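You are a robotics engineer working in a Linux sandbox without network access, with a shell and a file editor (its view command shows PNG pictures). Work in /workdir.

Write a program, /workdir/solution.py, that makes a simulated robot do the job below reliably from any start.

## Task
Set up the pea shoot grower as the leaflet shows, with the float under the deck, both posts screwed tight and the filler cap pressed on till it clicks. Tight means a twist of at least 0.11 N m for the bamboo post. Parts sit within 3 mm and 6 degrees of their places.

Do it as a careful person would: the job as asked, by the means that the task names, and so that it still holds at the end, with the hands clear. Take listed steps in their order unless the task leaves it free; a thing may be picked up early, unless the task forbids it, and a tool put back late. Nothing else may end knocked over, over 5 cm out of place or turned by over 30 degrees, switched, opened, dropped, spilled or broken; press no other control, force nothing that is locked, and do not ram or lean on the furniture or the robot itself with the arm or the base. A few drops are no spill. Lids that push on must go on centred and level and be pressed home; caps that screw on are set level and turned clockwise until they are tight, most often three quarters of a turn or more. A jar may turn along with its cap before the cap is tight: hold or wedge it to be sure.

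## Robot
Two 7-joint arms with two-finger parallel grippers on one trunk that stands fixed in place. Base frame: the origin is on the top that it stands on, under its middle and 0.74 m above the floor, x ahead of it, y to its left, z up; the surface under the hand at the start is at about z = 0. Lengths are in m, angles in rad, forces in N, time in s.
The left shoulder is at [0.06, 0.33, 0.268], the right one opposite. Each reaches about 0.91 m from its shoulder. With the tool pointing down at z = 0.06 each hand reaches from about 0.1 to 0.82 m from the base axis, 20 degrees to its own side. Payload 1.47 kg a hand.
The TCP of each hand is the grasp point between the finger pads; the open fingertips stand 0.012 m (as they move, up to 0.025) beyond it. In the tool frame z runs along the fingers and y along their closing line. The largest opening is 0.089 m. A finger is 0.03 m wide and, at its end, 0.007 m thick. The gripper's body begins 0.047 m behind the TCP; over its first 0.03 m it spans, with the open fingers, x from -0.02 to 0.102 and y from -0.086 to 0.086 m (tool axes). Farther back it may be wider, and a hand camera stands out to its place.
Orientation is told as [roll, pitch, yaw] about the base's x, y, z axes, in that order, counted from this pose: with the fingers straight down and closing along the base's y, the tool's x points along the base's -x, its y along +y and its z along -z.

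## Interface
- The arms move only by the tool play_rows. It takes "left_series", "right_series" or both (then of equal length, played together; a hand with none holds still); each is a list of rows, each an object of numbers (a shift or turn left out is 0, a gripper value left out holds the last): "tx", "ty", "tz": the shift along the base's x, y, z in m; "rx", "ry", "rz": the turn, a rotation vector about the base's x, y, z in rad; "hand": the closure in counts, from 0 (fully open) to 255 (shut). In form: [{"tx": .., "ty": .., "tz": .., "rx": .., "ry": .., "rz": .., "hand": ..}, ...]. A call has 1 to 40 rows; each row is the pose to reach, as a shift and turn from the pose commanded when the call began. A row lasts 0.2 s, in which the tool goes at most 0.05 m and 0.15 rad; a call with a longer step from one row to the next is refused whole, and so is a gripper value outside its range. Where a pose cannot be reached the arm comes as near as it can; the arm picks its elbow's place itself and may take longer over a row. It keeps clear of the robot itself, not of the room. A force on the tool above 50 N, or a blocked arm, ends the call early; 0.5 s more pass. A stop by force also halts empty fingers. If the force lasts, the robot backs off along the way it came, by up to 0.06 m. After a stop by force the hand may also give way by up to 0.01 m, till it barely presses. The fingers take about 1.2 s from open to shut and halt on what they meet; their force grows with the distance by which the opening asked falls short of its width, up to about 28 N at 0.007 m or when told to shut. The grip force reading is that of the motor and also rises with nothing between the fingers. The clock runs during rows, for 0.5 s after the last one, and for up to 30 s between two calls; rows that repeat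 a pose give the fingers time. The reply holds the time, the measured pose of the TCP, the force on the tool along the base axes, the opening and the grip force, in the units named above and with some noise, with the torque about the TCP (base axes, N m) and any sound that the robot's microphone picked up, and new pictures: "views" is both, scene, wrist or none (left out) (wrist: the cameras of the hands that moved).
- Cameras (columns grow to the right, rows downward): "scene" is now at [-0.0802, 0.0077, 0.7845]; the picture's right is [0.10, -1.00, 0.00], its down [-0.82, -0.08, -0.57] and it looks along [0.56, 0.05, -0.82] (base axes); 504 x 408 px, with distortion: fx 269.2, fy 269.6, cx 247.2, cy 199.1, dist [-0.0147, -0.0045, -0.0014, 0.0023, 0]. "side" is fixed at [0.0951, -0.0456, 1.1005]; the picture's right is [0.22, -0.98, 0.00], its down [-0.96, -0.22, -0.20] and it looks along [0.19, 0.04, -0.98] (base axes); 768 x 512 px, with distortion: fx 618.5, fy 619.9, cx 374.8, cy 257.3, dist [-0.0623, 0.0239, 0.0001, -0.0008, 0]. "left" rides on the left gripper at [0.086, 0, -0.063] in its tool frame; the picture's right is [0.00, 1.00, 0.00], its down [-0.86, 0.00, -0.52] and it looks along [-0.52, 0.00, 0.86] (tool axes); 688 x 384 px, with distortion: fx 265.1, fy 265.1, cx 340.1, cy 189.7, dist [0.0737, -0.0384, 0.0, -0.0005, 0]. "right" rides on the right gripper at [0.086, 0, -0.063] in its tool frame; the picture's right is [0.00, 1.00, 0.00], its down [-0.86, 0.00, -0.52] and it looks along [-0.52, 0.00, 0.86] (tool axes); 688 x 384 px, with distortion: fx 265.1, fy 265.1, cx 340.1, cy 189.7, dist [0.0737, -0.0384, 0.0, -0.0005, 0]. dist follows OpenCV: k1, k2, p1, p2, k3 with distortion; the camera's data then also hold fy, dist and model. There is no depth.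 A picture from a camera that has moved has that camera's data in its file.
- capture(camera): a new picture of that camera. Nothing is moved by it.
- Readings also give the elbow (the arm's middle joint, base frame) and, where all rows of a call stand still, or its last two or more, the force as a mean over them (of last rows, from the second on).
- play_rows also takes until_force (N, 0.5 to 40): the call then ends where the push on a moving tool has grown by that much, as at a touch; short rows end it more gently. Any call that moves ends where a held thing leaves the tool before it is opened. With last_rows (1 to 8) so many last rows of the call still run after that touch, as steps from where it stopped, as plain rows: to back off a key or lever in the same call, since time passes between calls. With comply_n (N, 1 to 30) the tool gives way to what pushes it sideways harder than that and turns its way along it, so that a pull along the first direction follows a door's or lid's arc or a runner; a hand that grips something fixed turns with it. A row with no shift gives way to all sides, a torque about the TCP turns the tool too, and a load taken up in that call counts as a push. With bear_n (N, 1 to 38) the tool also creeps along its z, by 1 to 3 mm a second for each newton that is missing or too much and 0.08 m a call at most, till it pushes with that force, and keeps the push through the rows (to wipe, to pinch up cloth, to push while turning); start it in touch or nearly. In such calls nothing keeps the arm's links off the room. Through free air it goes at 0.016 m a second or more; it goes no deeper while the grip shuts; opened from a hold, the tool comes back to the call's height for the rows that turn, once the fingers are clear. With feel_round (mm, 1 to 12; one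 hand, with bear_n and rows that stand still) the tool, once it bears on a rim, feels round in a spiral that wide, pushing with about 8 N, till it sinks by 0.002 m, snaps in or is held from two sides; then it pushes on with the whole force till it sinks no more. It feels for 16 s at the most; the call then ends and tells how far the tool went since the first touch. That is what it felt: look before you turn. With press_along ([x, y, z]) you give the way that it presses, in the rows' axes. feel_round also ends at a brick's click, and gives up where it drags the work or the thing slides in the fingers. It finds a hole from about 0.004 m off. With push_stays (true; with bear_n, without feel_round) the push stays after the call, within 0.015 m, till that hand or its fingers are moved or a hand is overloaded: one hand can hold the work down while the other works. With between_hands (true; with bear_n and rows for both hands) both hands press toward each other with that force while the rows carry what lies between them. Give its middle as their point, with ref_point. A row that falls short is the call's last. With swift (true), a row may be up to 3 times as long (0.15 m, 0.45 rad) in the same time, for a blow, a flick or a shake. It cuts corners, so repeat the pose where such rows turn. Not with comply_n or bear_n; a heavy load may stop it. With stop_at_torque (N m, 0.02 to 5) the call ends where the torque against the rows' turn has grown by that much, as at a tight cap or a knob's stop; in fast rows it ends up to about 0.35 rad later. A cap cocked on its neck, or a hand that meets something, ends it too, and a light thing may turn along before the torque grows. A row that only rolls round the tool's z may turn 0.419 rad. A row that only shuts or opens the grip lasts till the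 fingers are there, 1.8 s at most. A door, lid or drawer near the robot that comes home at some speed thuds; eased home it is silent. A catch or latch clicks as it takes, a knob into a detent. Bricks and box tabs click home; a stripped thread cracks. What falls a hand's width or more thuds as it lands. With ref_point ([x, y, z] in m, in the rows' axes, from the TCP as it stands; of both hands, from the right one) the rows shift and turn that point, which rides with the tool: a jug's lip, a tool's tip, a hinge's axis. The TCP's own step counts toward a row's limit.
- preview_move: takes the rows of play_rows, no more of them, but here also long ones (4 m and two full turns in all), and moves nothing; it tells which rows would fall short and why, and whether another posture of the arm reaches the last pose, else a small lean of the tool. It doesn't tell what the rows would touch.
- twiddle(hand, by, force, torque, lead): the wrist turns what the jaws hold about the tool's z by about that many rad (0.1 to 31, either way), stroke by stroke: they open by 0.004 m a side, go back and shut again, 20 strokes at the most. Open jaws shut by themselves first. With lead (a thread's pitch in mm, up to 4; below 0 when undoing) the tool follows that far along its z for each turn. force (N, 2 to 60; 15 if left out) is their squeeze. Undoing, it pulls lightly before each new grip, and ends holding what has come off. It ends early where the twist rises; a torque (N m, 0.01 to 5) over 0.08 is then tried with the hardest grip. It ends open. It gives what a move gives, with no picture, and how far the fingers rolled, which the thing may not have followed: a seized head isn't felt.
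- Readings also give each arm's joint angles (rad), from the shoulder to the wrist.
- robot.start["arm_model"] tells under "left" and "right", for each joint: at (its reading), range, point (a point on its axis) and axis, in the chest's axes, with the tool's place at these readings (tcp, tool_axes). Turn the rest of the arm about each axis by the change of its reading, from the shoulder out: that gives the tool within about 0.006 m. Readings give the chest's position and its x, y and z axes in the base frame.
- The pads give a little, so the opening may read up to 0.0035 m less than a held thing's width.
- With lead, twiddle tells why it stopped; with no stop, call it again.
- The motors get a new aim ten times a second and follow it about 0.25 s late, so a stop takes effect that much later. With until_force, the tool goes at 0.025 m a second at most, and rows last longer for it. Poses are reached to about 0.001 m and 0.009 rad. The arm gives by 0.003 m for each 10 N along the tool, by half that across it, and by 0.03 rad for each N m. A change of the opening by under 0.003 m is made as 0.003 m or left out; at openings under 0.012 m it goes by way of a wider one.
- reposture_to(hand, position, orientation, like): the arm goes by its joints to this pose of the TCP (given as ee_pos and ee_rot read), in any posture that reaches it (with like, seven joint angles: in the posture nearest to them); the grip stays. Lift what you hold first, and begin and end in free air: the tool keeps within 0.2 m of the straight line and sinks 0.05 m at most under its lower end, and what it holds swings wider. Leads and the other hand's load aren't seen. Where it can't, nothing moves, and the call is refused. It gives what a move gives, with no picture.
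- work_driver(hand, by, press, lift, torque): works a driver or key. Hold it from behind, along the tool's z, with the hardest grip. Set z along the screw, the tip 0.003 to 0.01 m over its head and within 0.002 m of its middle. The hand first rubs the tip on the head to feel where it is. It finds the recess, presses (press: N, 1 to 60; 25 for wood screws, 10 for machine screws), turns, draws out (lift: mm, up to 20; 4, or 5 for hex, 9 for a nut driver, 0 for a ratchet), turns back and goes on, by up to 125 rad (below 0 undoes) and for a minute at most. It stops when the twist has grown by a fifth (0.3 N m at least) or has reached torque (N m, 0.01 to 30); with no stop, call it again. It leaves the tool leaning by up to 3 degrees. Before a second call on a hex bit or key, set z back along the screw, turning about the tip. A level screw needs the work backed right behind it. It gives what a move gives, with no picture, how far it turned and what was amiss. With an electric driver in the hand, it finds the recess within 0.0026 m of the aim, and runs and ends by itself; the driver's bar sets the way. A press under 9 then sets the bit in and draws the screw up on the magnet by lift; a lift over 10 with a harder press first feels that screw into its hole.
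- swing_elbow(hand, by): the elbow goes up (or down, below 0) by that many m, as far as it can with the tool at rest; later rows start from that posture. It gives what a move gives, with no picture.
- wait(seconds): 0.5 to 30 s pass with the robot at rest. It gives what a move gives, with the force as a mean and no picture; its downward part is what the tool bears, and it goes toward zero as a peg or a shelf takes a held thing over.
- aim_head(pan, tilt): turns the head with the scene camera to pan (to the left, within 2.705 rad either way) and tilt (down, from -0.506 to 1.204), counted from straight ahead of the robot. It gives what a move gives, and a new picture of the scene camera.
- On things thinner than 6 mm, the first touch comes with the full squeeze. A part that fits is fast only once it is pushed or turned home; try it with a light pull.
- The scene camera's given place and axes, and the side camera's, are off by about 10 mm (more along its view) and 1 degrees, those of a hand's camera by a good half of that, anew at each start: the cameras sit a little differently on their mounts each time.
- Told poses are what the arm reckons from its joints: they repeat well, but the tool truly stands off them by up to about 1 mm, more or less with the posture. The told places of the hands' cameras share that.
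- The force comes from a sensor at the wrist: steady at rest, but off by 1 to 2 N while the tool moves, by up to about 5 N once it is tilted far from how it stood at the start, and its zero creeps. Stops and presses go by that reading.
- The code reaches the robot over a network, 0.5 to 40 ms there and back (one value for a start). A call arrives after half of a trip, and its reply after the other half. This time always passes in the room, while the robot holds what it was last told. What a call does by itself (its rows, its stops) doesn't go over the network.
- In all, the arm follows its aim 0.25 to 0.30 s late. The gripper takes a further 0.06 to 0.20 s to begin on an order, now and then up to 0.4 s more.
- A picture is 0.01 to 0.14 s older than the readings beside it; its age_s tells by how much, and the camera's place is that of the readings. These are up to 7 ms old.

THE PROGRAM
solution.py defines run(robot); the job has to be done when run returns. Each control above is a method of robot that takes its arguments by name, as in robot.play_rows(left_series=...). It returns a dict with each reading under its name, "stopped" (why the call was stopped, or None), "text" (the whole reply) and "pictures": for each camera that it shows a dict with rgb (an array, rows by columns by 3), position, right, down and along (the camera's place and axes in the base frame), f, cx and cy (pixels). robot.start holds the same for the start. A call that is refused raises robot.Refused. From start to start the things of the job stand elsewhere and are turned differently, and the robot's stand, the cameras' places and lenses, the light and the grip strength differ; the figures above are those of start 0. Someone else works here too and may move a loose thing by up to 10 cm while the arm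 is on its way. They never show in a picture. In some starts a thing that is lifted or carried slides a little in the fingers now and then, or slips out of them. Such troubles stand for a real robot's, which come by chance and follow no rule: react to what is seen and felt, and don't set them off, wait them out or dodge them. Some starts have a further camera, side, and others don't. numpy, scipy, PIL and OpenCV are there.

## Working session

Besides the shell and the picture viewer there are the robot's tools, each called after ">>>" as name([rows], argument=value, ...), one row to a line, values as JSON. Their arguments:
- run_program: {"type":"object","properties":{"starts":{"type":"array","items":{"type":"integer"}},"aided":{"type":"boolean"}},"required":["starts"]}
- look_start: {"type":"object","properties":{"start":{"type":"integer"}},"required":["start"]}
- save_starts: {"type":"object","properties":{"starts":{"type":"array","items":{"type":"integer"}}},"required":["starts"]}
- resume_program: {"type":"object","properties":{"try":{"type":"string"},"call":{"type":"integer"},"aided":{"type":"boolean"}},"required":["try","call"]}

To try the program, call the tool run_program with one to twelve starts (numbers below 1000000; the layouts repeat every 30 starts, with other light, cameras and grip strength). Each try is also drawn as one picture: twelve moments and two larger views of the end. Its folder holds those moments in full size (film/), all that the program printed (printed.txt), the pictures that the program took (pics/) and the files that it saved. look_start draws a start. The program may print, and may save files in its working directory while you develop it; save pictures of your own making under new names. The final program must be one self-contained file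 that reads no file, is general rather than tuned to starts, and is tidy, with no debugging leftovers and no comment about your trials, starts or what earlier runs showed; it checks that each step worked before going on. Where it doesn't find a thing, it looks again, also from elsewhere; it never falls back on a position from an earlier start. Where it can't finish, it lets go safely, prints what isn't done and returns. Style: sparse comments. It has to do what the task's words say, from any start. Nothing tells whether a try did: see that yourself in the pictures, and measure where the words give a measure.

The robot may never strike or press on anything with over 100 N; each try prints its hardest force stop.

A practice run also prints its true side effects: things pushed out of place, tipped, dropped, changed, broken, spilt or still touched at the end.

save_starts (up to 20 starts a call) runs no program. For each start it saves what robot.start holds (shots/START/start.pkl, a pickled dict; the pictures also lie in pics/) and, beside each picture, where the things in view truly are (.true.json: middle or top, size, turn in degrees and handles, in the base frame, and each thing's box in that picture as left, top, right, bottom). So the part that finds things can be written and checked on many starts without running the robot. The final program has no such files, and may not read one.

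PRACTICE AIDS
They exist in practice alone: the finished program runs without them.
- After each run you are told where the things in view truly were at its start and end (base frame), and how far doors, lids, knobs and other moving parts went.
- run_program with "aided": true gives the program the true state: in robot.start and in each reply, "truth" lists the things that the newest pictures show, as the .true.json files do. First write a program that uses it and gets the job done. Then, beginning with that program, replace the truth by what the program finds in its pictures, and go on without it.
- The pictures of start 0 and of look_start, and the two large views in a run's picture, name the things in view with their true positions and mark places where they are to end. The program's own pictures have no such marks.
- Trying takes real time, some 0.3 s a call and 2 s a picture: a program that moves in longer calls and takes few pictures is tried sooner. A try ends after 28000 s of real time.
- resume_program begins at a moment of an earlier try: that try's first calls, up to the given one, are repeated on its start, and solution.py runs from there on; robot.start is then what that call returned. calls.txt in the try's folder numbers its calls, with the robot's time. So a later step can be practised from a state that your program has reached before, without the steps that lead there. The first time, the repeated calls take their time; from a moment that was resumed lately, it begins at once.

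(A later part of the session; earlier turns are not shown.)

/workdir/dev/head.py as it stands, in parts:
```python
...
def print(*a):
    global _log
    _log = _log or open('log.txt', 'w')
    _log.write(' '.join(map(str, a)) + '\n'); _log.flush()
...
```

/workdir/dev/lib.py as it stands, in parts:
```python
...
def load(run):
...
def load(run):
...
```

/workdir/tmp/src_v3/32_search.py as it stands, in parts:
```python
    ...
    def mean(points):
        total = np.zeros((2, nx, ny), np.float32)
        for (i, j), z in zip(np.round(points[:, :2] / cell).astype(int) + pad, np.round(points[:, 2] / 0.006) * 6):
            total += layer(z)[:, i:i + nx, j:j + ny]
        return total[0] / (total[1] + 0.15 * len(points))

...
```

```bash
cd /workdir; cat src/60_job.py; cat tmp/tail_drop.py
```

```text
class Step:
    """A part and its seat on the part of an earlier step.

    Heights above the seat (mm): hover, at which it is carried there; touch, at which it first bears;
    rim, which the fingertips cannot pass."""

    def __init__(self, part, on, seat, hover, touch=0.0, rim=-np.inf):
        self.part, self.on, self.seat = part, on, frame(np.array(seat) * MM)
        self.hover, self.touch, self.rim = hover * MM, touch * MM, rim * MM
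        self.home = on.home @ self.seat if on else self.seat

    def fall(self, grasp):
        """How far above the seat the part has to be let go."""
        return max(self.rim - tips(grasp, HOLDS[self.part].width), 0.0)


BASE = Step(TROUGH, None, (0, 0, 0), 0)
LID = Step(DECK, BASE, (0, 0, 65), 35)
POTS = [Step(POT, LID, (*xy, -40.3), 53) for xy in POT_SEATS]
STEPS = ([Step(FLOAT, BASE, (*STEM, 8), 31), LID, Step(CAP, LID, (*NECK, 11.3), 22, touch=1.5)]
         + [Step(POST, BASE, (*xy, 72), 26, touch=4.2) for xy in STUDS] + POTS
         + [Step(SEEDLING, pot, (0, 0, 3.8), 62, rim=54) for pot in POTS]
         + [Step(DOME, pot, (0, 0, 44.3), 42) for pot in POTS] + [Step(RAIL, BASE, (0, STUDS[0][1], 188), 26)])

PARK = (0.36, 0.40, 0.33, 0.6)
OVER_MIDDLE = [(0.34, 0.02, 0.28, 0.0, -0.4), (0.38, 0.0, 0.30, 2.6, -0.3)]
OVER_TRAY = [(0.40, 0.33, 0.28, 2.9), (0.33, 0.33, 0.28, 1.57, -0.4)]
BESIDE_TRAY = [(0.36, 0.44, 0.30, 0.6, -0.3), (0.34, 0.20, 0.30, 1.2, -0.4)]
AT_LEAFLET = [(0.44, 0.12, 0.28, 0.1, 0, 0.2), (0.44, -0.06, 0.21, -0.2), (0.44, -0.03, 0.21, 0.4, 0, 0.45), (0.46, -0.04, 0.26, 0.9, 0, 0.1),
              (0.47, 0.0, 0.22, 1.57, 0, 0.5), (0.46, 0.1, 0.28, 2.2, 0, 0.6), (0.46, 0.03, 0.22, 2.7, 0, 0.8)]
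KIT = {"left": (DECK, RAIL, FLOAT, CAP, POST), "right": (POT, SEEDLING, DOME)}
HEIGHTS = {DECK: (0.020, 0.003), RAIL: (0.012, 0.003)}
SEATED_GAP = 0.0028


class Job:
    def __init__(self, robot):
        self.robot = robot
        self.arms = [Arm(robot, "left"), Arm(robot, "right")]
        self.arm, self.load, self.inspector = self.arms[1], None, None
        self.loose, self.fitted, self.tried, self.board = [], {}, [], np.zeros((0, 3))

    def things(self, without=None):
        return [t for t in list(self.fitted.values()) + self.loose if t is not without]

    def cloud(self, without=None):
        return np.vstack([self.board] + [apply(t.pose, t.part.cloud) for t in self.things(without)])

    def seat(self, step):
        return self.fitted[step.on].pose @ step.seat

    def target(self, step):
        """The seat, drawn a little toward its place on the trough so that the parts' play does not add up."""
        seat = self.seat(step)
        off = (self.fitted[BASE].pose @ step.home - seat)[:2, 3]
        return moved(seat, *unit(off) * min(np.linalg.norm(off) / 2, 0.0007) * (step.part is not CAP))

    def way(self, goal, opening=0.0):
        solids = [apply(self.load.held, s) for s in self.load.part.bulk] if self.load else []
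        return route(self.arm, goal, self.cloud(self.load), max(self.arm.opening, opening), solids)

    def visit(self, goal, opening=OPEN):
        return self.arm.look(*self.way(goal, opening), opening=opening)

    def overview(self, viewpoints):
        return [self.visit(self.arm.viewpoint(*p)) for p in viewpoints]

    def park(self):
        self.arm.move(*self.way(self.arm.viewpoint(*PARK)))

    def use(self, arm):
        if arm is not self.arm:
            self.park()
            self.arm = arm

    def prepare(self):
        """Calibrates each hand's camera and finds the leaflet, the trough and the parts."""
        for arm in self.arms:
            arm.unwind()
        self.arms[0].move(self.arms[0].viewpoint(*PARK))
        for arm in self.arms[::-1]:
            self.use(arm)
            views = [arm.look(arm.viewpoint(*p)) for p in OVER_MIDDLE[:1] + AT_LEAFLET + OVER_TRAY]
            arm.mount, doubt, marks = solve_mount(views)
            print('MOUNT', arm.side, arm.mount * 1000, doubt * 1000, len(marks))  #D
            if doubt > 0.002:
                raise Failed("the hand's camera could not be calibrated")
            self.board = max(self.board, leaning_board(marks), key=len)
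            arm.wood = wood_tone(views[:1] + views[-2:])
            for view in views:
                view.wood = arm.wood
            self.level(self.find_trough(views[:1]))
            for view in views:
                view.remount(arm.mount)
            self.survey(views[-2:], KIT[arm.side])

    def find_trough(self, views):
        """Searches for the trough, also from other places. Returns the views that show it."""
        for viewpoints in ((), OVER_MIDDLE, BESIDE_TRAY):
            views = self.overview(viewpoints) or views
            for T in search(TROUGH, views, standing(TROUGH, 0), (0.12, 0.55, -0.3, 0.35)):
                self.fitted.setdefault(BASE, Thing(TROUGH, T))
                self.shift(BASE, moved(T, z=-T[2, 3]))
                return views
        raise Failed("the trough was not found")

    def level(self, views):
        """Corrects the camera's place along the fingers so that the trough stands on the table."""
        T, share = best_fit(TROUGH, around(self.fitted[BASE].pose, 0.005), views, [0.003, 0.003, 0.002, 0, 0, 0.02])
        print('  level', show(T), 'share %.2f' % share)  #D
        if share > 0.8:
            self.arm.mount[:3] += CAMERA[2, :3] * np.clip(T[2, 3], -0.003, 0.003) / -views[0].tool[2, 2]

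    def survey(self, views, kit):
        """Finds the loose parts of these kinds on the present arm's side."""
        area = (0.1, 0.6, *sorted((-0.05 * self.arm.sign, 0.68 * self.arm.sign)))
        for part in kit:
            count = sum(step.part is part and step not in self.fitted for step in STEPS)
            known, self.loose = [t for t in self.loose if t.part is part], [t for t in self.loose if t.part is not part]
            if count:
                rests = [T for z in HEIGHTS.get(part, (0.004,)) for T in standing(part, z)]
                clear = [view.without(t for t in self.things() if not t.part.round or t not in self.loose) for view in views]
                found = [Thing(part, T) for T in search(part, clear, rests, area, count)]
                self.loose += (found + [t for t in known if all(gap(t.pose, f.pose) > 0.02 for f in found)])[:count]
        print('  loose', *['\n    %s %s' % (t.part.name, show(t.pose)) for t in self.loose if t.part in kit])  #D

    def shift(self, step, pose):
        """Moves a fitted part, and all that rests on it, to where it was seen."""
        change = pose @ inverse(self.fitted[step].pose)
        self.fitted[step].pose = pose
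        for other, thing in self.fitted.items():
            if other.on is step:
                self.shift(other, change @ thing.pose)

    def uncovered(self, view, step):
        """The view without the fitted parts that may cover this one."""
        return view.without(t for s, t in self.fitted.items() if s not in (step, step.on) and t.part not in (TROUGH, DECK, FLOAT))

    def track(self, step, view, slack):
        """Updates the places of a fitted part and of those under it. Tells how well the best of them was seen."""
        seen = self.track(step.on, view, slack) if step.on else 0.0
        thing = self.fitted[step]
        start = thing.pose if step.on else moved(thing.pose, z=-thing.pose[2, 3])
        starts = around(start, 0.005) if slack > 0.003 and not step.on else [start]
        T, share = best_fit(thing.look, starts, [self.uncovered(view, step)],
                            [slack, slack, 0 if step.on else MM / 2, 0, 0, 0 if thing.part.round else 6 * slack], (4 + 1000 * slack, 3, 2, 2))
        print('  track', thing.part.name, show(inverse(self.seat(step)) @ T if step.on else T), 'share %.2f' % share, 'moved %.1f' % (gap(T, thing.pose) * 1000))  #D
        if share > 0.5 and gap(T, thing.pose) < max(3 * slack, 0.003):
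            self.shift(step, T)
        return max(share, seen)

    def inspect(self):
        """Looks straight down on the trough and updates its place."""
        for _ in range(3):
            trough = self.fitted[BASE].pose
            body, cloud, poses = Body(finger_solids(OPEN) + palm_solids(OPEN)), self.cloud(), []
            for k, height in product((1, 3), (0.27, 0.3, 0.33, 0.36)):
                R = tool_axes(heading(trough) + k * np.pi / 2, -0.5)
                T = frame(trough[:3, 3] + UP * height - R @ CAMERA[:3, 3], R)
                poses.append((strain(self.arm, T) + 10 * height + 9 * (body.clearance(T, cloud) < 0.016), T))
            poses = [T for _, T in sorted(poses, key=lambda p: p[0])]
            view = self.visit(next((T for T in poses if self.arm.reaches(T)), poses[0]))
            if self.track(LID if LID in self.fitted else BASE, view, 0.004) > 0.65:
                self.inspector = self.arm
                return view
            self.find_trough([view])
        raise Failed("the trough was not found")

    def plan(self, step, thing):
        """Picks the arm, and the tool's poses for taking the thing and for letting it go."""
        hold = HOLDS[thing.part]
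        for arm in sorted(self.arms, key=lambda a: np.linalg.norm(thing.pose[:2, 3] - a.shoulder)):
            self.use(arm)
            if self.inspector is not arm:
                self.inspect()
            plans, cloud = [], self.cloud(thing)
            for turn, lean in product(hold.turns, (0, 0.15, -0.15, 0.3, -0.3, 0.45)):
                grasp = hold.grasp(turn, lean)
                seat = moved(self.seat(step), z=step.fall(grasp))
                picks = ranked_poses(arm, thing.part, thing.pose, grasp, hold.wide, cloud, self.tried)
                places = ranked_poses(arm, thing.part, seat, grasp, hold.loose, cloud) if picks else []
                odd = 2 * abs(lean) + 3 * abs(np.sin(turn - hold.turns[0]))
                plans += [(a + b + odd + 0.04 * abs(arm.twist(A) - arm.twist(B)), A, B) for (a, A), (b, B) in product(picks[:6], places[:6])]
            plans.sort(key=lambda p: p[0])
            for cost, A, B in plans[::1 + len(plans) // 15]:
                print('  plan %.2f' % cost, arm.side, show(A @ frame(R=DOWN)), show(B @ frame(R=DOWN)))  #D
                if arm.reaches(moved(A, z=0.06), A, moved(B, z=step.hover), B):
                    self.tried.append(A)
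                    return A, B
        raise Failed("no way to take it")

    def over(self, thing, tool):
        """The tool raised until its fingertips are clear of the thing."""
        top = apply(thing.pose, thing.part.corners)[:, 2].max()
        return moved(tool, z=np.round(top + 0.022 - tips(tool, HOLDS[thing.part].width), 3))

    def reach_down(self, tool):
        """Brings the open fingers straight down to the pose, feeling for what is in the way."""
        arm, above = self.arm, self.arm.snapped(tool)
        arm.move(moved(above, z=arm.pose[2, 3] - above[2, 3] - 0.012))
        arm.move(arm.snapped(tool), stride=0.004, until_force=4)
        if np.linalg.norm(arm.pose[:3, 3] - tool[:3, 3]) > 0.003:
            raise Failed("the fingers did not get there")

    def take(self, thing, tool):
        arm, part, hold = self.arm, thing.part, HOLDS[thing.part]
        grasp = inverse(thing.pose) @ tool
        view = self.visit(self.over(thing, tool), hold.wide)
        turn = 0 if part.round else 0.02
        starts = [nudged(thing.pose, np.r_[UP * rise, thing.pose[:3, 1] * pitch], thing.pose[:3, 3])
                  for rise, pitch in product((0, -0.004, 0.004), (0, -0.035, 0.035))]
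        T, share = best_fit(part, around(thing.pose, 0.003) if part.round else starts, [view], [0.003, 0.003, 0.001, turn, turn, turn], WIDE)
        print('  close look', show(T), 'share %.2f colour %.2f moved %.1f' % (share, colour_score(part, T, [view]), gap(T, thing.pose) * 1000))  #D
        if share < 0.5 or gap(T, thing.pose) > 0.008:
            self.loose.remove(thing)
            raise Failed("it is no longer where it was seen")
        thing.pose = thing.home = T
        self.reach_down(T @ grasp)
        arm.grip(hold.soft)
        if not arm.holds(hold):
            raise Failed("the fingers did not close on it")
        thing.taken, thing.held = arm.pose, inverse(arm.pose) @ T
        thing.held[1, 3] -= apply(thing.held, hold.point)[1]
        self.load, arm.heard = thing, ""

    def find_load(self, view):
        """The held part's pose in the picture, if it is seen: it may have slid or swung between the pads."""
        part, closing = self.load.part, view.tool[:3, 1]
        T, axes = view.tool @ self.load.held, np.c_[np.cross(closing, UP), closing, UP]
        pivot = apply(T, HOLDS[part].point + UP * 0.008)
        starts = [nudged(T, np.r_[-UP * slide, closing * pitch], pivot)
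                  for slide, pitch in product((0, 0.005), (0,) if part.round else (0, -0.08, 0.08))]
        slack = [0.0004, 0.0004, MM, 0.01, 0.01 if part.round else 0.03, 0.01 * (not part.round)]
        pose, share = best_fit(part, starts, [view], slack, WIDE, pivot, axes, enough=0.45 if part.round else 0.88)
        if part is DOME:
            starts = [nudged(pose, np.r_[0, 0, 0, axes[:, 0] * roll], pivot) for roll in (0, -0.04, 0.04, -0.08, 0.08)]
            pose = best_fit(GLASS, starts, [view], [0, 0, 0, 0.02, 0.02, 0], (4, 3, 2, 2), pivot, axes)[0]
        print('  in hand', ((apply(pose @ inverse(T), pivot) - pivot) @ axes * 1000).round(1), np.degrees(turn_between(T, pose) @ axes).round(1), 'share %.2f' % share)  #D
        return pose if share > 0.33 else None

    def aim(self, seat):
        """The tool pose that has the held part at the seat."""
        part, held = self.load.part, self.load.held
        off, period = wrap(heading(self.arm.pose @ held) - heading(seat)), 2 * np.pi / part.ways
        tool = seat @ flat(0, 0, 0, off if part.round else np.round(off / period) * period) @ inverse(held)
        return self.arm.snapped(tool, held[:3, 3])

    def lower(self, seat, past):
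        """Lowers the held part until it bears, giving way to where an edge pushes it. Tells its height over the seat."""
        arm, free = self.arm, self.arm.reading("contact_force")
        for _ in range(4):
            tool = self.aim(seat)
            arm.move(moved(tool, z=np.round(arm.pose[2, 3] - tool[2, 3], 3) + MM))
            arm.move(moved(self.aim(seat), z=-past), stride=0.0015, until_force=3.5)
            print('  lowered to', show(inverse(seat) @ arm.pose @ self.load.held))  #D
            height, push = (arm.pose @ self.load.held)[2, 3] - seat[2, 3], (arm.reading("contact_force") - free)[:2]
            if height < SEATED_GAP or np.linalg.norm(push) < 0.6:
                break
            seat = moved(seat, *unit(push) * 0.0012)
        return height

    def lies_flat(self, seat):
        """Whether both ends of a long part have come down: it can pivot in the fingers when one end catches."""
        pose, slab = self.find_load(self.arm.look()), self.load.part.solids[0]
        if pose is not None: print('  highest %.1f' % ((apply(pose, slab[slab[:, 2] == 0])[:, 2].max() - seat[2, 3]) * 1000))  #D
        return pose is None or apply(pose, slab[slab[:, 2] == 0])[:, 2].max() < seat[2, 3] + 0.0045

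    def hover(self, step, view):
        """Lines the held part up over its seat, by the hand's camera."""
        arm, long = self.arm, not step.part.round
        for _ in range(4):
            pose = self.find_load(view)
            if pose is None:
                raise Failed("it is not in the fingers as it should be")
            self.load.pose, self.load.held = pose, inverse(view.tool) @ pose
            if self.track(step.on, view.without([self.load]), MM / 3 if long else MM) < 0.3 and not long:
                raise Failed("its seat is not to be seen")
            tool = self.aim(moved(self.target(step), z=step.hover))
            if np.linalg.norm((tool - arm.pose)[:3, 3]) < 0.005 and np.linalg.norm(turn_between(tool, arm.pose)) < 0.04:
                return
            view = arm.look(tool)
        raise Failed("it cannot be lined up")

    def bring(self, step, tool):
        arm = self.arm
        view = arm.look(*self.way(moved(tool, z=step.hover - step.fall(inverse(self.load.held)))), stride=0.03)
        for offset in around(frame(), 0.0016):
            self.hover(step, view)
            fall, above = step.fall(inverse(self.load.held)), arm.pose
            seat = moved(self.target(step) @ offset, z=fall + step.touch)
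            height = self.lower(seat, 0 if fall else 0.005)
            if -0.004 < height < SEATED_GAP and (step.part.round or self.lies_flat(seat)):
                return
            view = arm.look(moved(arm.pose, z=above[2, 3] - arm.pose[2, 3]), stride=0.01)
        raise Failed("it does not go onto its seat")

    def back_off(self, thing):
        return self.arm.look(moved(self.over(thing, self.arm.pose), z=0.015), stride=0.015)

    def release(self):
        """Opens the fingers and looks from above the part."""
        thing, self.load = self.load, None
        thing.pose = self.arm.pose @ thing.held
        self.arm.grip(HOLDS[thing.part].loose)
        return self.back_off(thing)

    def stand_over(self, step, grasp, opening):
        """Brings the handier arm upright over a fitted part. Returns the tool pose of that grasp on it."""
        def tool(arm):
            p = self.seat(step)[:3, 3] + UP * step.touch
            return flat(*p, arm.azimuth(p) + np.pi + 1.3) @ grasp

        self.use(min(self.arms, key=lambda a: strain(a, tool(a)) + (a is not self.arm)))
        self.track(step.on, self.visit(self.over(self.fitted[step], tool(self.arm)), opening), 0.002)
        return tool(self.arm)

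    def press(self, step):
        """Presses the cap with the shut fingertips until it clicks."""
        if "snap" not in self.arm.heard:
            tool = self.stand_over(step, frame(UP * (CAP.height + fingertip(0) + 0.002), DOWN), HOLDS[CAP].loose)
            self.arm.grip(0)
            self.reach_down(tool)
        arm = self.arm
        for force in (16, 27, 38, 38):
            if "snap" not in arm.heard:
                arm.play([{}] * 10, bear_n=force, press_along=[0, 0, -1])
        view = arm.look(moved(arm.pose, z=0.035), stride=0.01, opening=HOLDS[CAP].wide)
        if "snap" not in arm.heard:
            raise Failed("it did not click")
        return view

    def screw(self, step):
        """Turns the post until the twist rises; one that binds early is taken off its thread again."""
        hold = HOLDS[POST]
        self.reach_down(self.stand_over(step, hold.grasp(0, 0), hold.wide))
        arm, post = self.arm, self.fitted[step]
        reply = arm.read(self.robot.twiddle(hand=arm.side, by=28.8, force=30, torque=0.17, lead=1.25))
        post.turned += reply["fingers rolled"]
        tight = "torque" in (reply["stopped"] or "")
        if tight and post.turned < 10:
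            arm.read(self.robot.twiddle(hand=arm.side, by=-post.turned - 2, force=30, lead=-1.25))
            arm.grip(hold.loose)
            post.turned, tight = 0.0, False
        view = self.back_off(post)
        if not tight:
            raise Failed("it did not tighten")
        return view

    def sits(self, step, view, lift):
        """Whether the picture shows the part on its seat."""
        thing = self.fitted[step]
        self.track(step.on, view, 0.002)
        seat = moved(self.seat(step), z=lift)
        seat = seat @ flat(0, 0, 0, np.pi * (thing.part.ways == 2 and seat[:3, 0] @ thing.pose[:3, 0] < 0))
        T, share = fit(thing.look, seat, [self.uncovered(view, step)], [0.002, 0.002, 0, 0, 0, 0.01 * (not thing.part.round)])
        print('  CHECK flat', show(inverse(seat) @ T), 'share %.2f colour %.2f' % (share, colour_score(thing.look, T, [self.uncovered(view, step)])))  #D
        thing.pose = T if share > 0.5 and gap(T, seat) < 0.003 else seat
        return share > 0.35 and gap(T, seat) < 0.004

    def confirm(self, step, view, lift=0.0):
        if not self.sits(step, view or self.inspect(), lift) and not self.sits(step, self.inspect(), lift):
            del self.fitted[step]
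            raise Failed("it is not seen on its seat")

    def install(self, step):
        if step not in self.fitted:
            thing = min((t for t in self.loose if t.part is step.part), key=lambda t: abs(t.pose[1, 3]), default=None)
            if thing is None:
                raise Failed("it is not among the parts seen")
            pick, place = self.plan(step, thing)
            self.take(thing, pick)
            self.bring(step, place)
            view = self.release()
            self.loose.remove(thing)
            self.fitted[step], thing.look = thing, SEATED.get(step.part, step.part)
            self.confirm(step, None if step.part in (FLOAT, DECK) else view, step.touch)
        if step.part is CAP:
            self.confirm(step, self.press(step))
        if step.part is POST:
            self.confirm(step, self.screw(step))
        if step.part is POST or step is STEPS[-2]:
            self.inspector = None

    def let_go(self):
        """Takes a part that is still held back to where it stood, and lifts the hand clear."""
        arm, thing = self.arm, self.load
        if thing and arm.holds(HOLDS[thing.part]):
            arm.move(*self.way(moved(thing.taken, z=0.025)), stride=0.03)
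            arm.move(moved(thing.taken, z=-MM), stride=0.0015, until_force=3.5)
            self.release()
            thing.pose = thing.home
            return
        if thing:
            self.loose.remove(thing)
        self.load = None
        if arm.reading("gripper_force") > 0.5 and arm.opening > 0.003:
            arm.grip(arm.opening + 0.008)
        if arm.pose[2, 3] < 0.25:
            arm.move(moved(arm.pose, z=0.05), stride=0.015)

    def look_again(self, step):
        """Looks for the loose parts anew: over the part's own tray, and from elsewhere if it is not there."""
        kit = next(kit for kit in KIT.values() if step.part in kit)
        for arm, viewpoints in product(sorted(self.arms, key=lambda a: KIT[a.side] != kit), (OVER_TRAY, BESIDE_TRAY)):
            self.use(arm)
            self.survey(self.overview(viewpoints), kit)
            if any(t.part is step.part for t in self.loose):
                return
        raise Failed("it was not found")

    def work(self, step):
        self.tried = []
        for attempt in range(6):
            try:
                if attempt:
                    self.let_go()
                    self.inspector = None
                    if step not in self.fitted:
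                        self.look_again(step)
                return self.install(step)
            except (Failed, self.robot.Refused) as trouble:
                print(f"{step.part.name}: {trouble}")
                builtins.print(f"t{self.arm.reply['t']:.0f} {step.part.name}: {trouble}"[:70])  #D
        raise Failed(f"gave up on the {step.part.name}")


def run(robot):
    job, todo = Job(robot), list(STEPS)
    try:
        job.prepare()
        while todo:
            print('==', todo[0].part.name)  #D
            dump(job)  #D
            job.work(todo[0])
            todo.pop(0)
        job.inspect()  #D
    except (Failed, robot.Refused) as trouble:
        print(f"Stopped: {trouble}. Not done: {', '.join(step.part.name for step in todo)}.")
        say(f"Stopped: {trouble}. Not done: {len(todo)}")  #D
    for clear in (job.let_go, job.park):
        try:
            clear()
        except (Failed, robot.Refused) as trouble:
            print(f"The hand is not clear: {trouble}")
def run(robot):
    job = Job(robot)
    job.prepare()
    job.use(job.arms[1]); arm = job.arm; hold = HOLDS[SEEDLING]
    res = []
    try:
      for thing in [t for t in job.loose if t.part is SEEDLING]:
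        cloud = job.cloud(thing)
        picks = [(c + abs(lean - 0.3), T) for lean in (0.3, 0.15) for c, T in ranked_poses(arm, SEEDLING, thing.pose, hold.grasp(0, lean), hold.wide, cloud)]
        tool = next((T for _, T in sorted(picks, key=lambda p: p[0])[:5] if arm.reaches(moved(T, z=0.06), T)), None)
        if tool is None: continue
        grasp = inverse(thing.pose) @ tool
        view = job.visit(job.over(thing, tool), hold.wide)
        T, share = fit(SEEDLING, thing.pose, [view], [0.003, 0.003, 0, 0, 0, 0], WIDE)
        for i in range(12):
            if share < 0.7: break
            first = (0.044, 0.0385, 0.037, 0.036)[i % 4]
            thing.pose = T
            job.reach_down(T @ grasp); arm.grip(hold.soft)
            held = inverse(arm.pose) @ T; held[1, 3] -= apply(held, hold.point)[1]
            w, f = arm.opening, arm.reading('gripper_force')
            arm.move(moved(arm.pose, z=0.014), stride=0.007, hold=2)
            at = arm.pose @ held; A = spin(UP * facing(arm.pose))
            try: arm.grip(first)
            except Failed: pass
            w1, f1 = arm.opening, arm.reading('gripper_force')
            if first < 0.044: arm.grip(0.044)
            view = arm.look(moved(job.over(thing, arm.pose), z=0.0), stride=0.015, opening=hold.wide)
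            T, share = best_fit(SEEDLING, around(flat(*at[:2, 3], T[2, 3]), 0.003), [view], [0.003, 0.003, 0, 0, 0, 0], WIDE)
            res.append((first, w, f, w1, f1, *((T - at)[:3, 3] @ A * 1000)[:2], share))
            print('DROP', np.array(res[-1]))
        arm.move(moved(arm.pose, z=0.04))
    finally:
        pickle.dump(res, open('drop.pkl', 'wb')); _shots.clear()
```

```bash
cd /workdir; cat > tmp/an28.py <<'E'
import pickle,glob,numpy as np
R=np.array([r for f in glob.glob('runs/028_start*/drop.pkl') for r in pickle.load(open(f,'rb'))])
R=R[R[:,-1]>0.6]
for f in np.unique(R[:,0]):
    r=R[R[:,0]==f]; d=np.hypot(r[:,5],r[:,6]); print(f,len(r),np.median(d).round(2),np.sqrt((d**2).mean()).round(2),(d<1.5).mean().round(2),np.sqrt((r[:,5:7]**2).mean(0)).round(2))
E
python3 tmp/an28.py; cat src/10_geometry.py src/20_parts.py src/40_arm.py src/50_plan.py
```

```text
0.036 38 1.5 3.25 0.5 [2.05 2.52]
0.037 39 1.1 3.36 0.56 [1.48 3.01]
0.0385 42 1.55 3.56 0.5 [2.09 2.88]
0.044 43 1.77 4.24 0.44 [2.17 3.64]
"""Assembles the pea shoot grower in the order of its leaflet."""
from copy import copy
from itertools import combinations, product

import cv2
import numpy as np
from scipy.optimize import least_squares
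from scipy.spatial import ConvexHull
from scipy.spatial.transform import Rotation, Slerp

MM = 0.001
UP = np.array([0.0, 0.0, 1.0])
DOWN = np.diag([-1.0, 1.0, -1.0])


def frame(p=(0, 0, 0), R=None):
    T = np.eye(4)
    T[:3, 3] = p
    if R is not None:
        T[:3, :3] = R
    return T


def spin(vector):
    return Rotation.from_rotvec(vector).as_matrix()


def flat(x, y, z=0.0, yaw=0.0):
    return frame((x, y, z), spin(UP * yaw))


def moved(T, x=0.0, y=0.0, z=0.0):
    return frame((x, y, z)) @ T


def apply(T, points):
    return np.asarray(points, float) @ T[:3, :3].T + T[:3, 3]


def inverse(T):
    return frame(-T[:3, :3].T @ T[:3, 3], T[:3, :3].T)


def wrap(angle):
    return (angle + np.pi) % (2 * np.pi) - np.pi


def unit(v):
    return v / (np.linalg.norm(v, axis=-1, keepdims=True) + 1e-12)


def heading(T):
    return np.arctan2(T[1, 0] - T[0, 1], T[0, 0] + T[1, 1])


def tilt(T):
    return np.arccos(np.clip(T[2, 2], -1, 1))


def gap(A, B):
    return np.linalg.norm(A[:2, 3] - B[:2, 3])


def swing(a, b):
    """The least rotation that takes direction a to direction b."""
    axis = np.cross(a, b)
    return spin(unit(axis) * np.arctan2(np.linalg.norm(axis), np.dot(a, b)))


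def tool_axes(yaw, lean=0.0):
    """Fingers down and the camera facing yaw; lean tips the wrist toward the camera's side."""
    return spin(UP * yaw) @ spin([0, -lean, 0]) @ DOWN


def fingertip(opening):
    return np.interp(opening / MM, [0, 14, 30, 47, 68, 89], [24, 24.7, 24.3, 22.6, 18.5, 12]) * MM


def tips(tool, opening):
    """The height of the fingertips' lowest corner."""
    return apply(tool, [[x, 0, fingertip(opening)] for x in (-0.015, 0.015)])[:, 2].min()


def box(x0, x1, y0, y1, z0, z1):
    return np.array([(x, y, z) for x in (x0, x1) for y in (y0, y1) for z in (z0, z1)]) * MM


def ring(r, z, x=0.0, y=0.0, n=48):
    a = np.arange(n) * 2 * np.pi / n
    return np.c_[x + r * np.cos(a), y + r * np.sin(a), np.full(n, z)] * MM


def lathe(*profile, x=0.0, y=0.0):
    return np.vstack([ring(r, z, x, y) for r, z in profile])


class Part:
    """A part's shape as convex solids and upright holes (mm), and its looks.

    colour: log R/G, log G/B and log brightness of the first solid against the table's wood.
    hue: the direction in log RGB in which the part exceeds what is around it.
    ways: in how many turns about its axis it is the same.
    faint: the solids that show no clear outline; glass: further ones that hide nothing.
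    mouths: holes that have more of the hue than their edge has."""

    def __init__(self, name, solids, colour, spread, hue, ways=24, holes=(), mouths=(), faint=(), glass=(), lowest=-1):
        self.name, self.solids, self.faint, self.lowest, self.ways = name, solids, faint, lowest, ways
        self.holes, self.mouths = list(holes), list(mouths)
        self.colour, self.spread, self.hue = np.array(colour), np.array(spread), np.array(hue, float)
        self.bulk = solids + list(glass)
        self.corners = np.vstack(self.bulk)
        self.height = self.corners[:, 2].max()
        self.round = ways > 2
        self.cloud = thinned(np.vstack([edge_points(s) for s in self.bulk]))
        self.inner, self.outer = probe_points(self)


def edge_points(solid):
    hull = ConvexHull(solid)
    points = []
    for i, (face, others) in enumerate(zip(hull.simplices, hull.neighbors)):
        for k in np.flatnonzero((others > i) & (hull.equations[others, :3] @ hull.equations[i, :3] < 0.9999)):
            a, b = solid[np.delete(face, k)]
            points.append(np.linspace(a, b, 2 + int(np.linalg.norm(a - b) / 0.004)))
    return np.vstack(points)


def thinned(points, cell=0.004):
    return points[np.unique(np.round(points / cell), axis=0, return_index=True)[1]]


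def probe_points(part):
    """Points that should show the part's colour, and points beside it that should not."""
    inner, outer = [], []
    for solid in part.solids if part.lowest > 0 else part.solids[:1]:
        middle, half = (solid.max(0) + solid.min(0)) / 2, np.ptp(solid, axis=0) / 2
        points = edge_points(solid)
        points = points[points[:, 2] >= (part.lowest * MM if part.round else solid[:, 2].max())] - middle
        points = points[np.random.default_rng(0).integers(len(points), size=20 if inner else 50)]
        inner.append(middle + points * np.maximum(0.2, 1 - np.array([3, 3, 2 * part.round]) * MM / half))
        outer.append(middle + points * (1 + np.array([6, 6, 0]) * MM / half))
    for x, y, r, _, top in part.holes:
        inner.append(ring(r + 4, top, x, y, int(r / 3) + 1))
        outer.append(ring(max(r - 6, 0), top, x, y, int(r / 3) + 1))
    return np.vstack(inner), np.vstack(outer)


POT_SEATS = [(x, 14.0) for x in (-77.5, 0.0, 77.5)]
STUDS = [(x, 72.0) for x in (-100.0, 100.0)]
STEM, NECK = (38.8, -32.0), (-38.8, -30.5)

TROUGH = Part("trough", [box(-127.7, 127.7, -57.7, 57.7, 0, 70), box(85, 114.7, 53, 87.7, 0, 69), box(-114.7, -85, 53, 87.7, 0, 69)],
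              (-0.40, -0.28, 0.0), (0.1, 0.12, 0.7), (-1, 1, 0), ways=1, lowest=60)
TROUGH.cloud = np.vstack([TROUGH.cloud, edge_points(box(-122, 122, -52, 52, 60, 70))] + [ring(4, 85, x, y, 6) for x, y in STUDS])
DECK = Part("deck", [box(-120.8, 120.8, -50.8, 50.8, 0, 4), lathe((11, 4), (11, 22), x=NECK[0], y=NECK[1])],
            (-0.13, -0.25, 0.35), (0.1, 0.12, 0.45), (1, 0.5, 0), ways=1, faint=(1,),
            holes=[(x, y, 23.3, 0, 4) for x, y in POT_SEATS] + [(*STEM, 5.5, 0, 4), (*NECK, 8.6, 22, 22)])
RAIL = Part("rail", [box(-115.8, 115.8, -11.8, 11.8, 0, 12)], (0.07, 0.14, 0.0), (0.1, 0.15, 0.6), (1, 0, -0.5), ways=2,
            holes=[(x, 0, 5.4, 12, 12) for x, _ in STUDS])
FLOAT = Part("float", [lathe((2.5, 24), (2.5, 78), (1, 82)), lathe((11.8, 0), (11.8, 22.5))],
             (0.62, -0.26, -0.6), (0.3, 0.22, 0.6), (1, -0.4, -0.3))
CAP = Part("filler cap", [lathe((15.1, 0), (15.1, 15))], (-0.53, -0.75, -0.2), (0.15, 0.14, 0.6), (-1, 0, 1))
POST = Part("post", [lathe((10.9, 0), (10.9, 114)), lathe((4.5, 114), (4.5, 128), (2.5, 132))],
            (0.09, 0.16, -0.45), (0.1, 0.15, 0.6), (1, 0, -1))
POT = Part("pot", [lathe((16.6, 0), (22.2, 45)), lathe((26.9, 45), (26.9, 54.8), (25.7, 56))],
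           (-0.15, -0.31, -1.85), (0.16, 0.2, 0.75), (-0.3, -0.3, -0.4), mouths=[(0, 0, 21.75, 56, 56)])
SEEDLING = Part("seedling", [lathe((12, 0), (18, 46), (16, 50)), lathe((3, 50), (14, 68), (8, 75))],
                (-0.01, -0.17, -0.78), (0.12, 0.16, 0.5), (1, -1, 0), faint=(1,))
DOME = Part("dome", [lathe((7, 64), (8.8, 76), (7.3, 77))], (-0.57, 0.47, -0.3), (0.14, 0.25, 0.5), (0, 1, -1),
            glass=[lathe((30.5, 0), (30.5, 45), (21.5, 64))])
GLASS = Part("dome", [lathe((30.3, 1.3), (30.5, 45))], DOME.colour, DOME.spread, (-1, 0, 2.5))

SEATED = {DECK: Part("deck", DECK.solids, DECK.colour, DECK.spread, DECK.hue, ways=1, faint=(0, 1), holes=DECK.holes),
          POT: Part("pot", POT.solids[1:], POT.colour, POT.spread, POT.hue, mouths=POT.mouths),
          SEEDLING: Part("seedling", [lathe((17.5, 46), (16, 50)), lathe((2, 50), (12, 68), (6, 75))],
                         SEEDLING.colour, SEEDLING.spread, (1, -0.2, -0.2), faint=(1,))}


OPEN = 0.0888
GRID = np.r_[[MM] * 3, [np.radians(0.5)] * 3]
ROW_KEYS = ("tx", "ty", "tz", "rx", "ry", "rz")


class Failed(Exception):
    pass


def posed(numbers):
    return frame(numbers[:3], Rotation.from_euler("xyz", numbers[3:]).as_matrix() @ DOWN)


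def facing(T):
    return heading(T[:3, :3] @ DOWN)


def turn_between(A, B):
    return Rotation.from_matrix(B[:3, :3] @ A[:3, :3].T).as_rotvec()


class Arm:
    def __init__(self, robot, side):
        self.robot, self.side = robot, side
        self.sign = 1 if side == "left" else -1
        self.shoulder = np.array([0.06, 0.33 * self.sign])
        self.mount, self.bias, self.wood, self.heard = np.zeros(6), np.zeros(6), None, ""
        self.read(robot.start)

    def read(self, reply):
        self.reply = reply
        self.told = np.r_[self.reading("ee_pos"), self.reading("ee_rot")]
        self.opening = float(self.reading("width"))
        self.heard += str(reply.get("heard") or "")
        return reply

    def reading(self, name):
        return np.array(self.reply[f"{self.side}_{name}"], float)

    @property
    def pose(self):
        return nudged(posed(self.told), self.bias, self.told[:3])

    def azimuth(self, p):
        return np.arctan2(p[1] - self.shoulder[1], p[0] - self.shoulder[0])

    def twist(self, T):
        """About the last joint's angle: zero when the camera faces the arm's own shoulder."""
        return wrap(facing(T) - self.azimuth(T[:3, 3]) - np.pi)

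    def between(self, A, B, stride):
        """Poses along the line from A to B, turning the way that the wrist's range allows."""
        t = np.linspace(0, 1, 101)[:, None]
        p = A[:3, 3] + t * (B[:3, 3] - A[:3, 3])
        twists = self.twist(A), self.twist(B)
        yaw = self.azimuth(p.T)[:, None] + np.pi + twists[0] + t * (twists[1] - twists[0])
        leans = [Rotation.from_matrix(spin(-UP * facing(T)) @ T[:3, :3] @ DOWN).as_rotvec() for T in (A, B)]
        turns = Rotation.from_rotvec(yaw * UP) * Rotation.from_rotvec(leans[0] + t * (leans[1] - leans[0]))
        steps = np.maximum(np.linalg.norm(np.diff(p, axis=0), axis=1) / stride, (turns[1:] * turns[:-1].inv()).magnitude() / 0.12)
        run = np.r_[0, np.cumsum(steps + 1e-9)]
        at = np.interp(np.linspace(0, run[-1], int(np.ceil(run[-1] - 1e-3)) + 1)[1:-1], run, t[:, 0])
        return [frame(A[:3, 3] + s * (B[:3, 3] - A[:3, 3]), R @ DOWN) for s, R in zip(at, Slerp(t[:, 0], turns)(np.r_[at, 1]).as_matrix())] + [B]

    def rows(self, poses):
        here, turn, rows = self.pose, np.zeros(3), []
        for T in poses:
            short = turn_between(here, T)
            turn = min(short, short - 2 * np.pi * unit(short), key=lambda r: np.linalg.norm(r - turn))
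            rows.append(dict(zip(ROW_KEYS, map(float, np.r_[T[:3, 3] - here[:3, 3], turn]))))
        return rows

    def play(self, rows, **options):
        """Tells whether the tool met the force asked for; any other stop is a failure."""
        stopped = self.read(self.robot.play_rows(**{self.side + "_series": rows}, **options))["stopped"]
        if stopped and "as was asked" not in stopped:
            raise Failed(stopped)
        return bool(stopped)

    def follow(self, poses, opening=None, views=None, **options):
        while poses:
            turned = np.cumsum([np.linalg.norm(turn_between(A, B)) for A, B in zip([self.pose] + poses, poses)])
            n = min(40, np.searchsorted(turned, 2.8))
            rows, poses = self.rows(poses[:n]), poses[n:]
            if opening is not None:
                rows[0]["hand"] = self.counts(opening)
            if self.play(rows, **({"views": views} if views and not poses else {}), **options):
                return True
            if poses:
                poses = self.between(self.pose, poses[0], 0.04) + poses[1:]
        return False

    def move(self, *targets, stride=0.04, hold=0, **options):
        """Goes through the targets. Tells whether a touch ended the move."""
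        poses = []
        for A, B in zip((self.pose,) + targets, targets):
            poses += self.between(A, B, stride) + [B]
        return self.follow(poses[:-1] + [poses[-1]] * hold, **options)

    def snapped(self, T, point=np.zeros(3)):
        """The pose that the motors can hold and that best puts the tool's point where T has it."""
        T = nudged(T, -self.bias, T[:3, 3])
        angles = wrap(Rotation.from_matrix(T[:3, :3] @ DOWN).as_euler("xyz") - self.told[3:])
        S = posed(np.r_[0, 0, 0, self.told[3:] + np.round(angles / GRID[3:]) * GRID[3:]])
        S[:3, 3] = self.told[:3] + np.round((apply(T, point) - apply(S, point) - self.told[:3]) / MM) * MM
        return nudged(S, self.bias, S[:3, 3])

    def reaches(self, *targets):
        poses = []
        for A, B in zip((self.pose,) + targets, targets):
            poses += self.between(A, B, 0.04)[::-5][::-1]
        reply = self.robot.preview_move(**{self.side + "_series": self.rows(poses[-40:])})
        if 'every row' not in reply['text']: print('  preview', reply['text'][:300])  #D
        return not any("fall short" in key and value for key, value in reply.items())

    @staticmethod
    def counts(opening):
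        return int(np.clip(round((OPEN - opening) / OPEN * 255), 0, 255))

    def grip(self, opening):
        self.play([{"hand": self.counts(opening)}, {}])

    def holds(self, hold):
        return abs(self.opening - hold.width) < 0.004 and self.reading("gripper_force") > 0.5

    def look(self, *targets, **options):
        """Moves, comes to rest and takes a picture with the hand's camera."""
        self.move(*(targets or [self.pose]), hold=2, views="wrist", **options)
        pictures = self.reply.get("pictures") or {}
        picture = pictures.get(self.side) or self.robot.capture(camera=self.side)["pictures"][self.side]
        view = View(picture, self.mount, self.opening)
        view.wood = self.wood
        self.bias = np.r_[view.tool[:3, 3] - self.told[:3], turn_between(posed(self.told), view.tool)]
        keep_view(self, picture)  #D
        return view

    def unwind(self):
        """Brings the arm into its plain posture, elbow up, over its own side of the table."""
        joints = self.reading("joint angles")
        if abs(self.sign * joints[6] - self.twist(self.pose)) > 2 or abs(self.twist(self.pose)) > 2.9 or abs(self.told[1]) > 0.55:
            self.read(self.robot.reposture_to(hand=self.side, position=[0.36, 0.36 * self.sign, 0.33], orientation=[0, 0, 0.6 * self.sign],
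                                              like=[0, -0.4, 0, 2.1, 0, 1.4, -2.5]))

    def viewpoint(self, x, y, z, yaw, lean=0.0, ahead=0.0):
        """A pose given for the left arm, mirrored for the right; ahead swings the fingers forward."""
        return frame((x, y * self.sign, z), spin([0, -ahead, 0]) @ tool_axes(yaw * self.sign, lean))


class Thing:
    def __init__(self, part, pose):
        self.part, self.look, self.pose, self.turned = part, part, pose, 0.0


class Body:
    """Convex solids that ride with the tool."""

    def __init__(self, solids):
        planes = [np.unique(np.round(ConvexHull(s).equations, 5), axis=0) for s in solids]
        self.planes, self.first = np.vstack(planes), np.cumsum([0] + [len(p) for p in planes[:-1]])
        self.corners = np.vstack(solids)
        self.low, self.high = self.corners.min(0) - 0.03, self.corners.max(0) + 0.03

    def clearance(self, T, cloud, floor=0.0):
        q = apply(inverse(T), cloud)
        q = q[((q > self.low) & (q < self.high)).all(1)]
        nearest = np.maximum.reduceat(q @ self.planes[:, :3].T + self.planes[:, 3], self.first, axis=1).min(initial=0.03)
        return min(nearest, apply(T, self.corners)[:, 2].min() - floor)


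def palm_solids(opening):
    w = opening / MM / 2
    return [box(-10, 10, -w - 47, w + 47, -75, -42), np.r_[box(-24, 28, -52, 52, -46, -45), box(-38, 38, -55, 55, -145, -95)],
            box(-56, -30, -17, 17, -122, -78), box(20, 110, -20, 20, -105, -50), box(-52, 52, -52, 52, -330, -145)]


class Hold:
    """How a part is gripped (mm): the point that the fingertips reach, its width there, the opening asked on a soft one."""

    def __init__(self, point, width, soft=0.0, turns=(0.0,)):
        self.point, self.width, self.soft, self.turns = np.array(point) * MM, width * MM, soft * MM, turns
        self.wide, self.loose = self.width + 0.014, self.width + 0.008

    def grasp(self, turn, lean):
        """The tool's pose in the part's frame."""
        R = tool_axes(turn, lean)
        pads = self.point + UP * (0.008 * np.cos(lean) + (0 if self.soft else self.dip(lean)))
        return frame(pads - R[:, 2] * (fingertip(self.width) - 0.008), R)

    @staticmethod
    def dip(lean):
        """How much lower the fingertips' corners reach when the tool leans."""
        return min(0.016 * abs(np.sin(lean)), 0.005)


BALANCED = np.arctan2(-NECK[1], -NECK[0]) + np.pi / 2
HOLDS = {FLOAT: Hold((0, 0, 58), 5), CAP: Hold((0, 0, 6), 31), POST: Hold((0, 0, 90), 22), POT: Hold((0, 0, 47), 54),
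         SEEDLING: Hold((0, 0, 40), 36, soft=31.3), DOME: Hold((0, 0, 68), 17.5), RAIL: Hold((-20, 0, 1.5), 24),
         DECK: Hold((*NECK, 8.5), 22, turns=[BALANCED + half + off for half in (0, np.pi) for off in (0, -0.4, 0.4)])}


def strain(arm, T):
    """How awkward a tool pose is for the arm; infinite where it is out of reach."""
    wrist = T[:3, 3] - 0.27 * T[:3, 2] - np.r_[arm.shoulder, 0.268]
    near, twist = np.linalg.norm(wrist[:2]), abs(arm.twist(T))
    if near < 0.185 or np.linalg.norm(wrist) > 0.71 or twist > 2.85:
        return np.inf
    return max(0.215 - near, 0) * 30 + max(twist - 2.3, 0) * 2 + 0.03 * twist


def ranked_poses(arm, part, pose, grasp, opening, cloud, tried=()):
    """The tool poses that hold the part at pose in that grasp, with their costs, best first."""
    fingers, palm = Body(finger_solids(opening)), Body(palm_solids(opening))
    cloud = cloud[np.linalg.norm(cloud[:, :2] - pose[:2, 3], axis=1) < 0.3]
    ranked = []
    for k in range(part.ways):
        T = pose @ flat(0, 0, 0, 2 * np.pi * k / part.ways) @ grasp
        cost = strain(arm, T) + sum(gap(T, other) < 0.02 and np.linalg.norm(turn_between(T, other)) < 0.6 for other in tried)
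        if cost < np.inf:
            close, wide = fingers.clearance(T, cloud, -0.004), palm.clearance(T, cloud, 0.012)
            if close > 0.0005 and wide > 0.003:
                ranked.append((cost + 2 * max(1 - close / 0.006, 0) + 2 * max(1 - wide / 0.02, 0), T))
    return sorted(ranked, key=lambda r: r[0])


def route(arm, goal, cloud, opening, load=()):
    """Waypoints up, across and down to goal, crossing at the least height that is clear."""
    here = arm.pose
    body = Body(finger_solids(opening) + palm_solids(opening) + list(load))
    for height in np.arange(min(here[2, 3], goal[2, 3]), 0.42, 0.015):
        A, B = (moved(T, z=max(height - T[2, 3], 0)) for T in (here, goal))
        if all(body.clearance(T, cloud, 0.015) > 0.016 for T in [A] + arm.between(A, B, 0.02)):
            break
    return [T for T, other in ((A, here), (B, goal)) if T[2, 3] > other[2, 3] + MM] + [goal]
```

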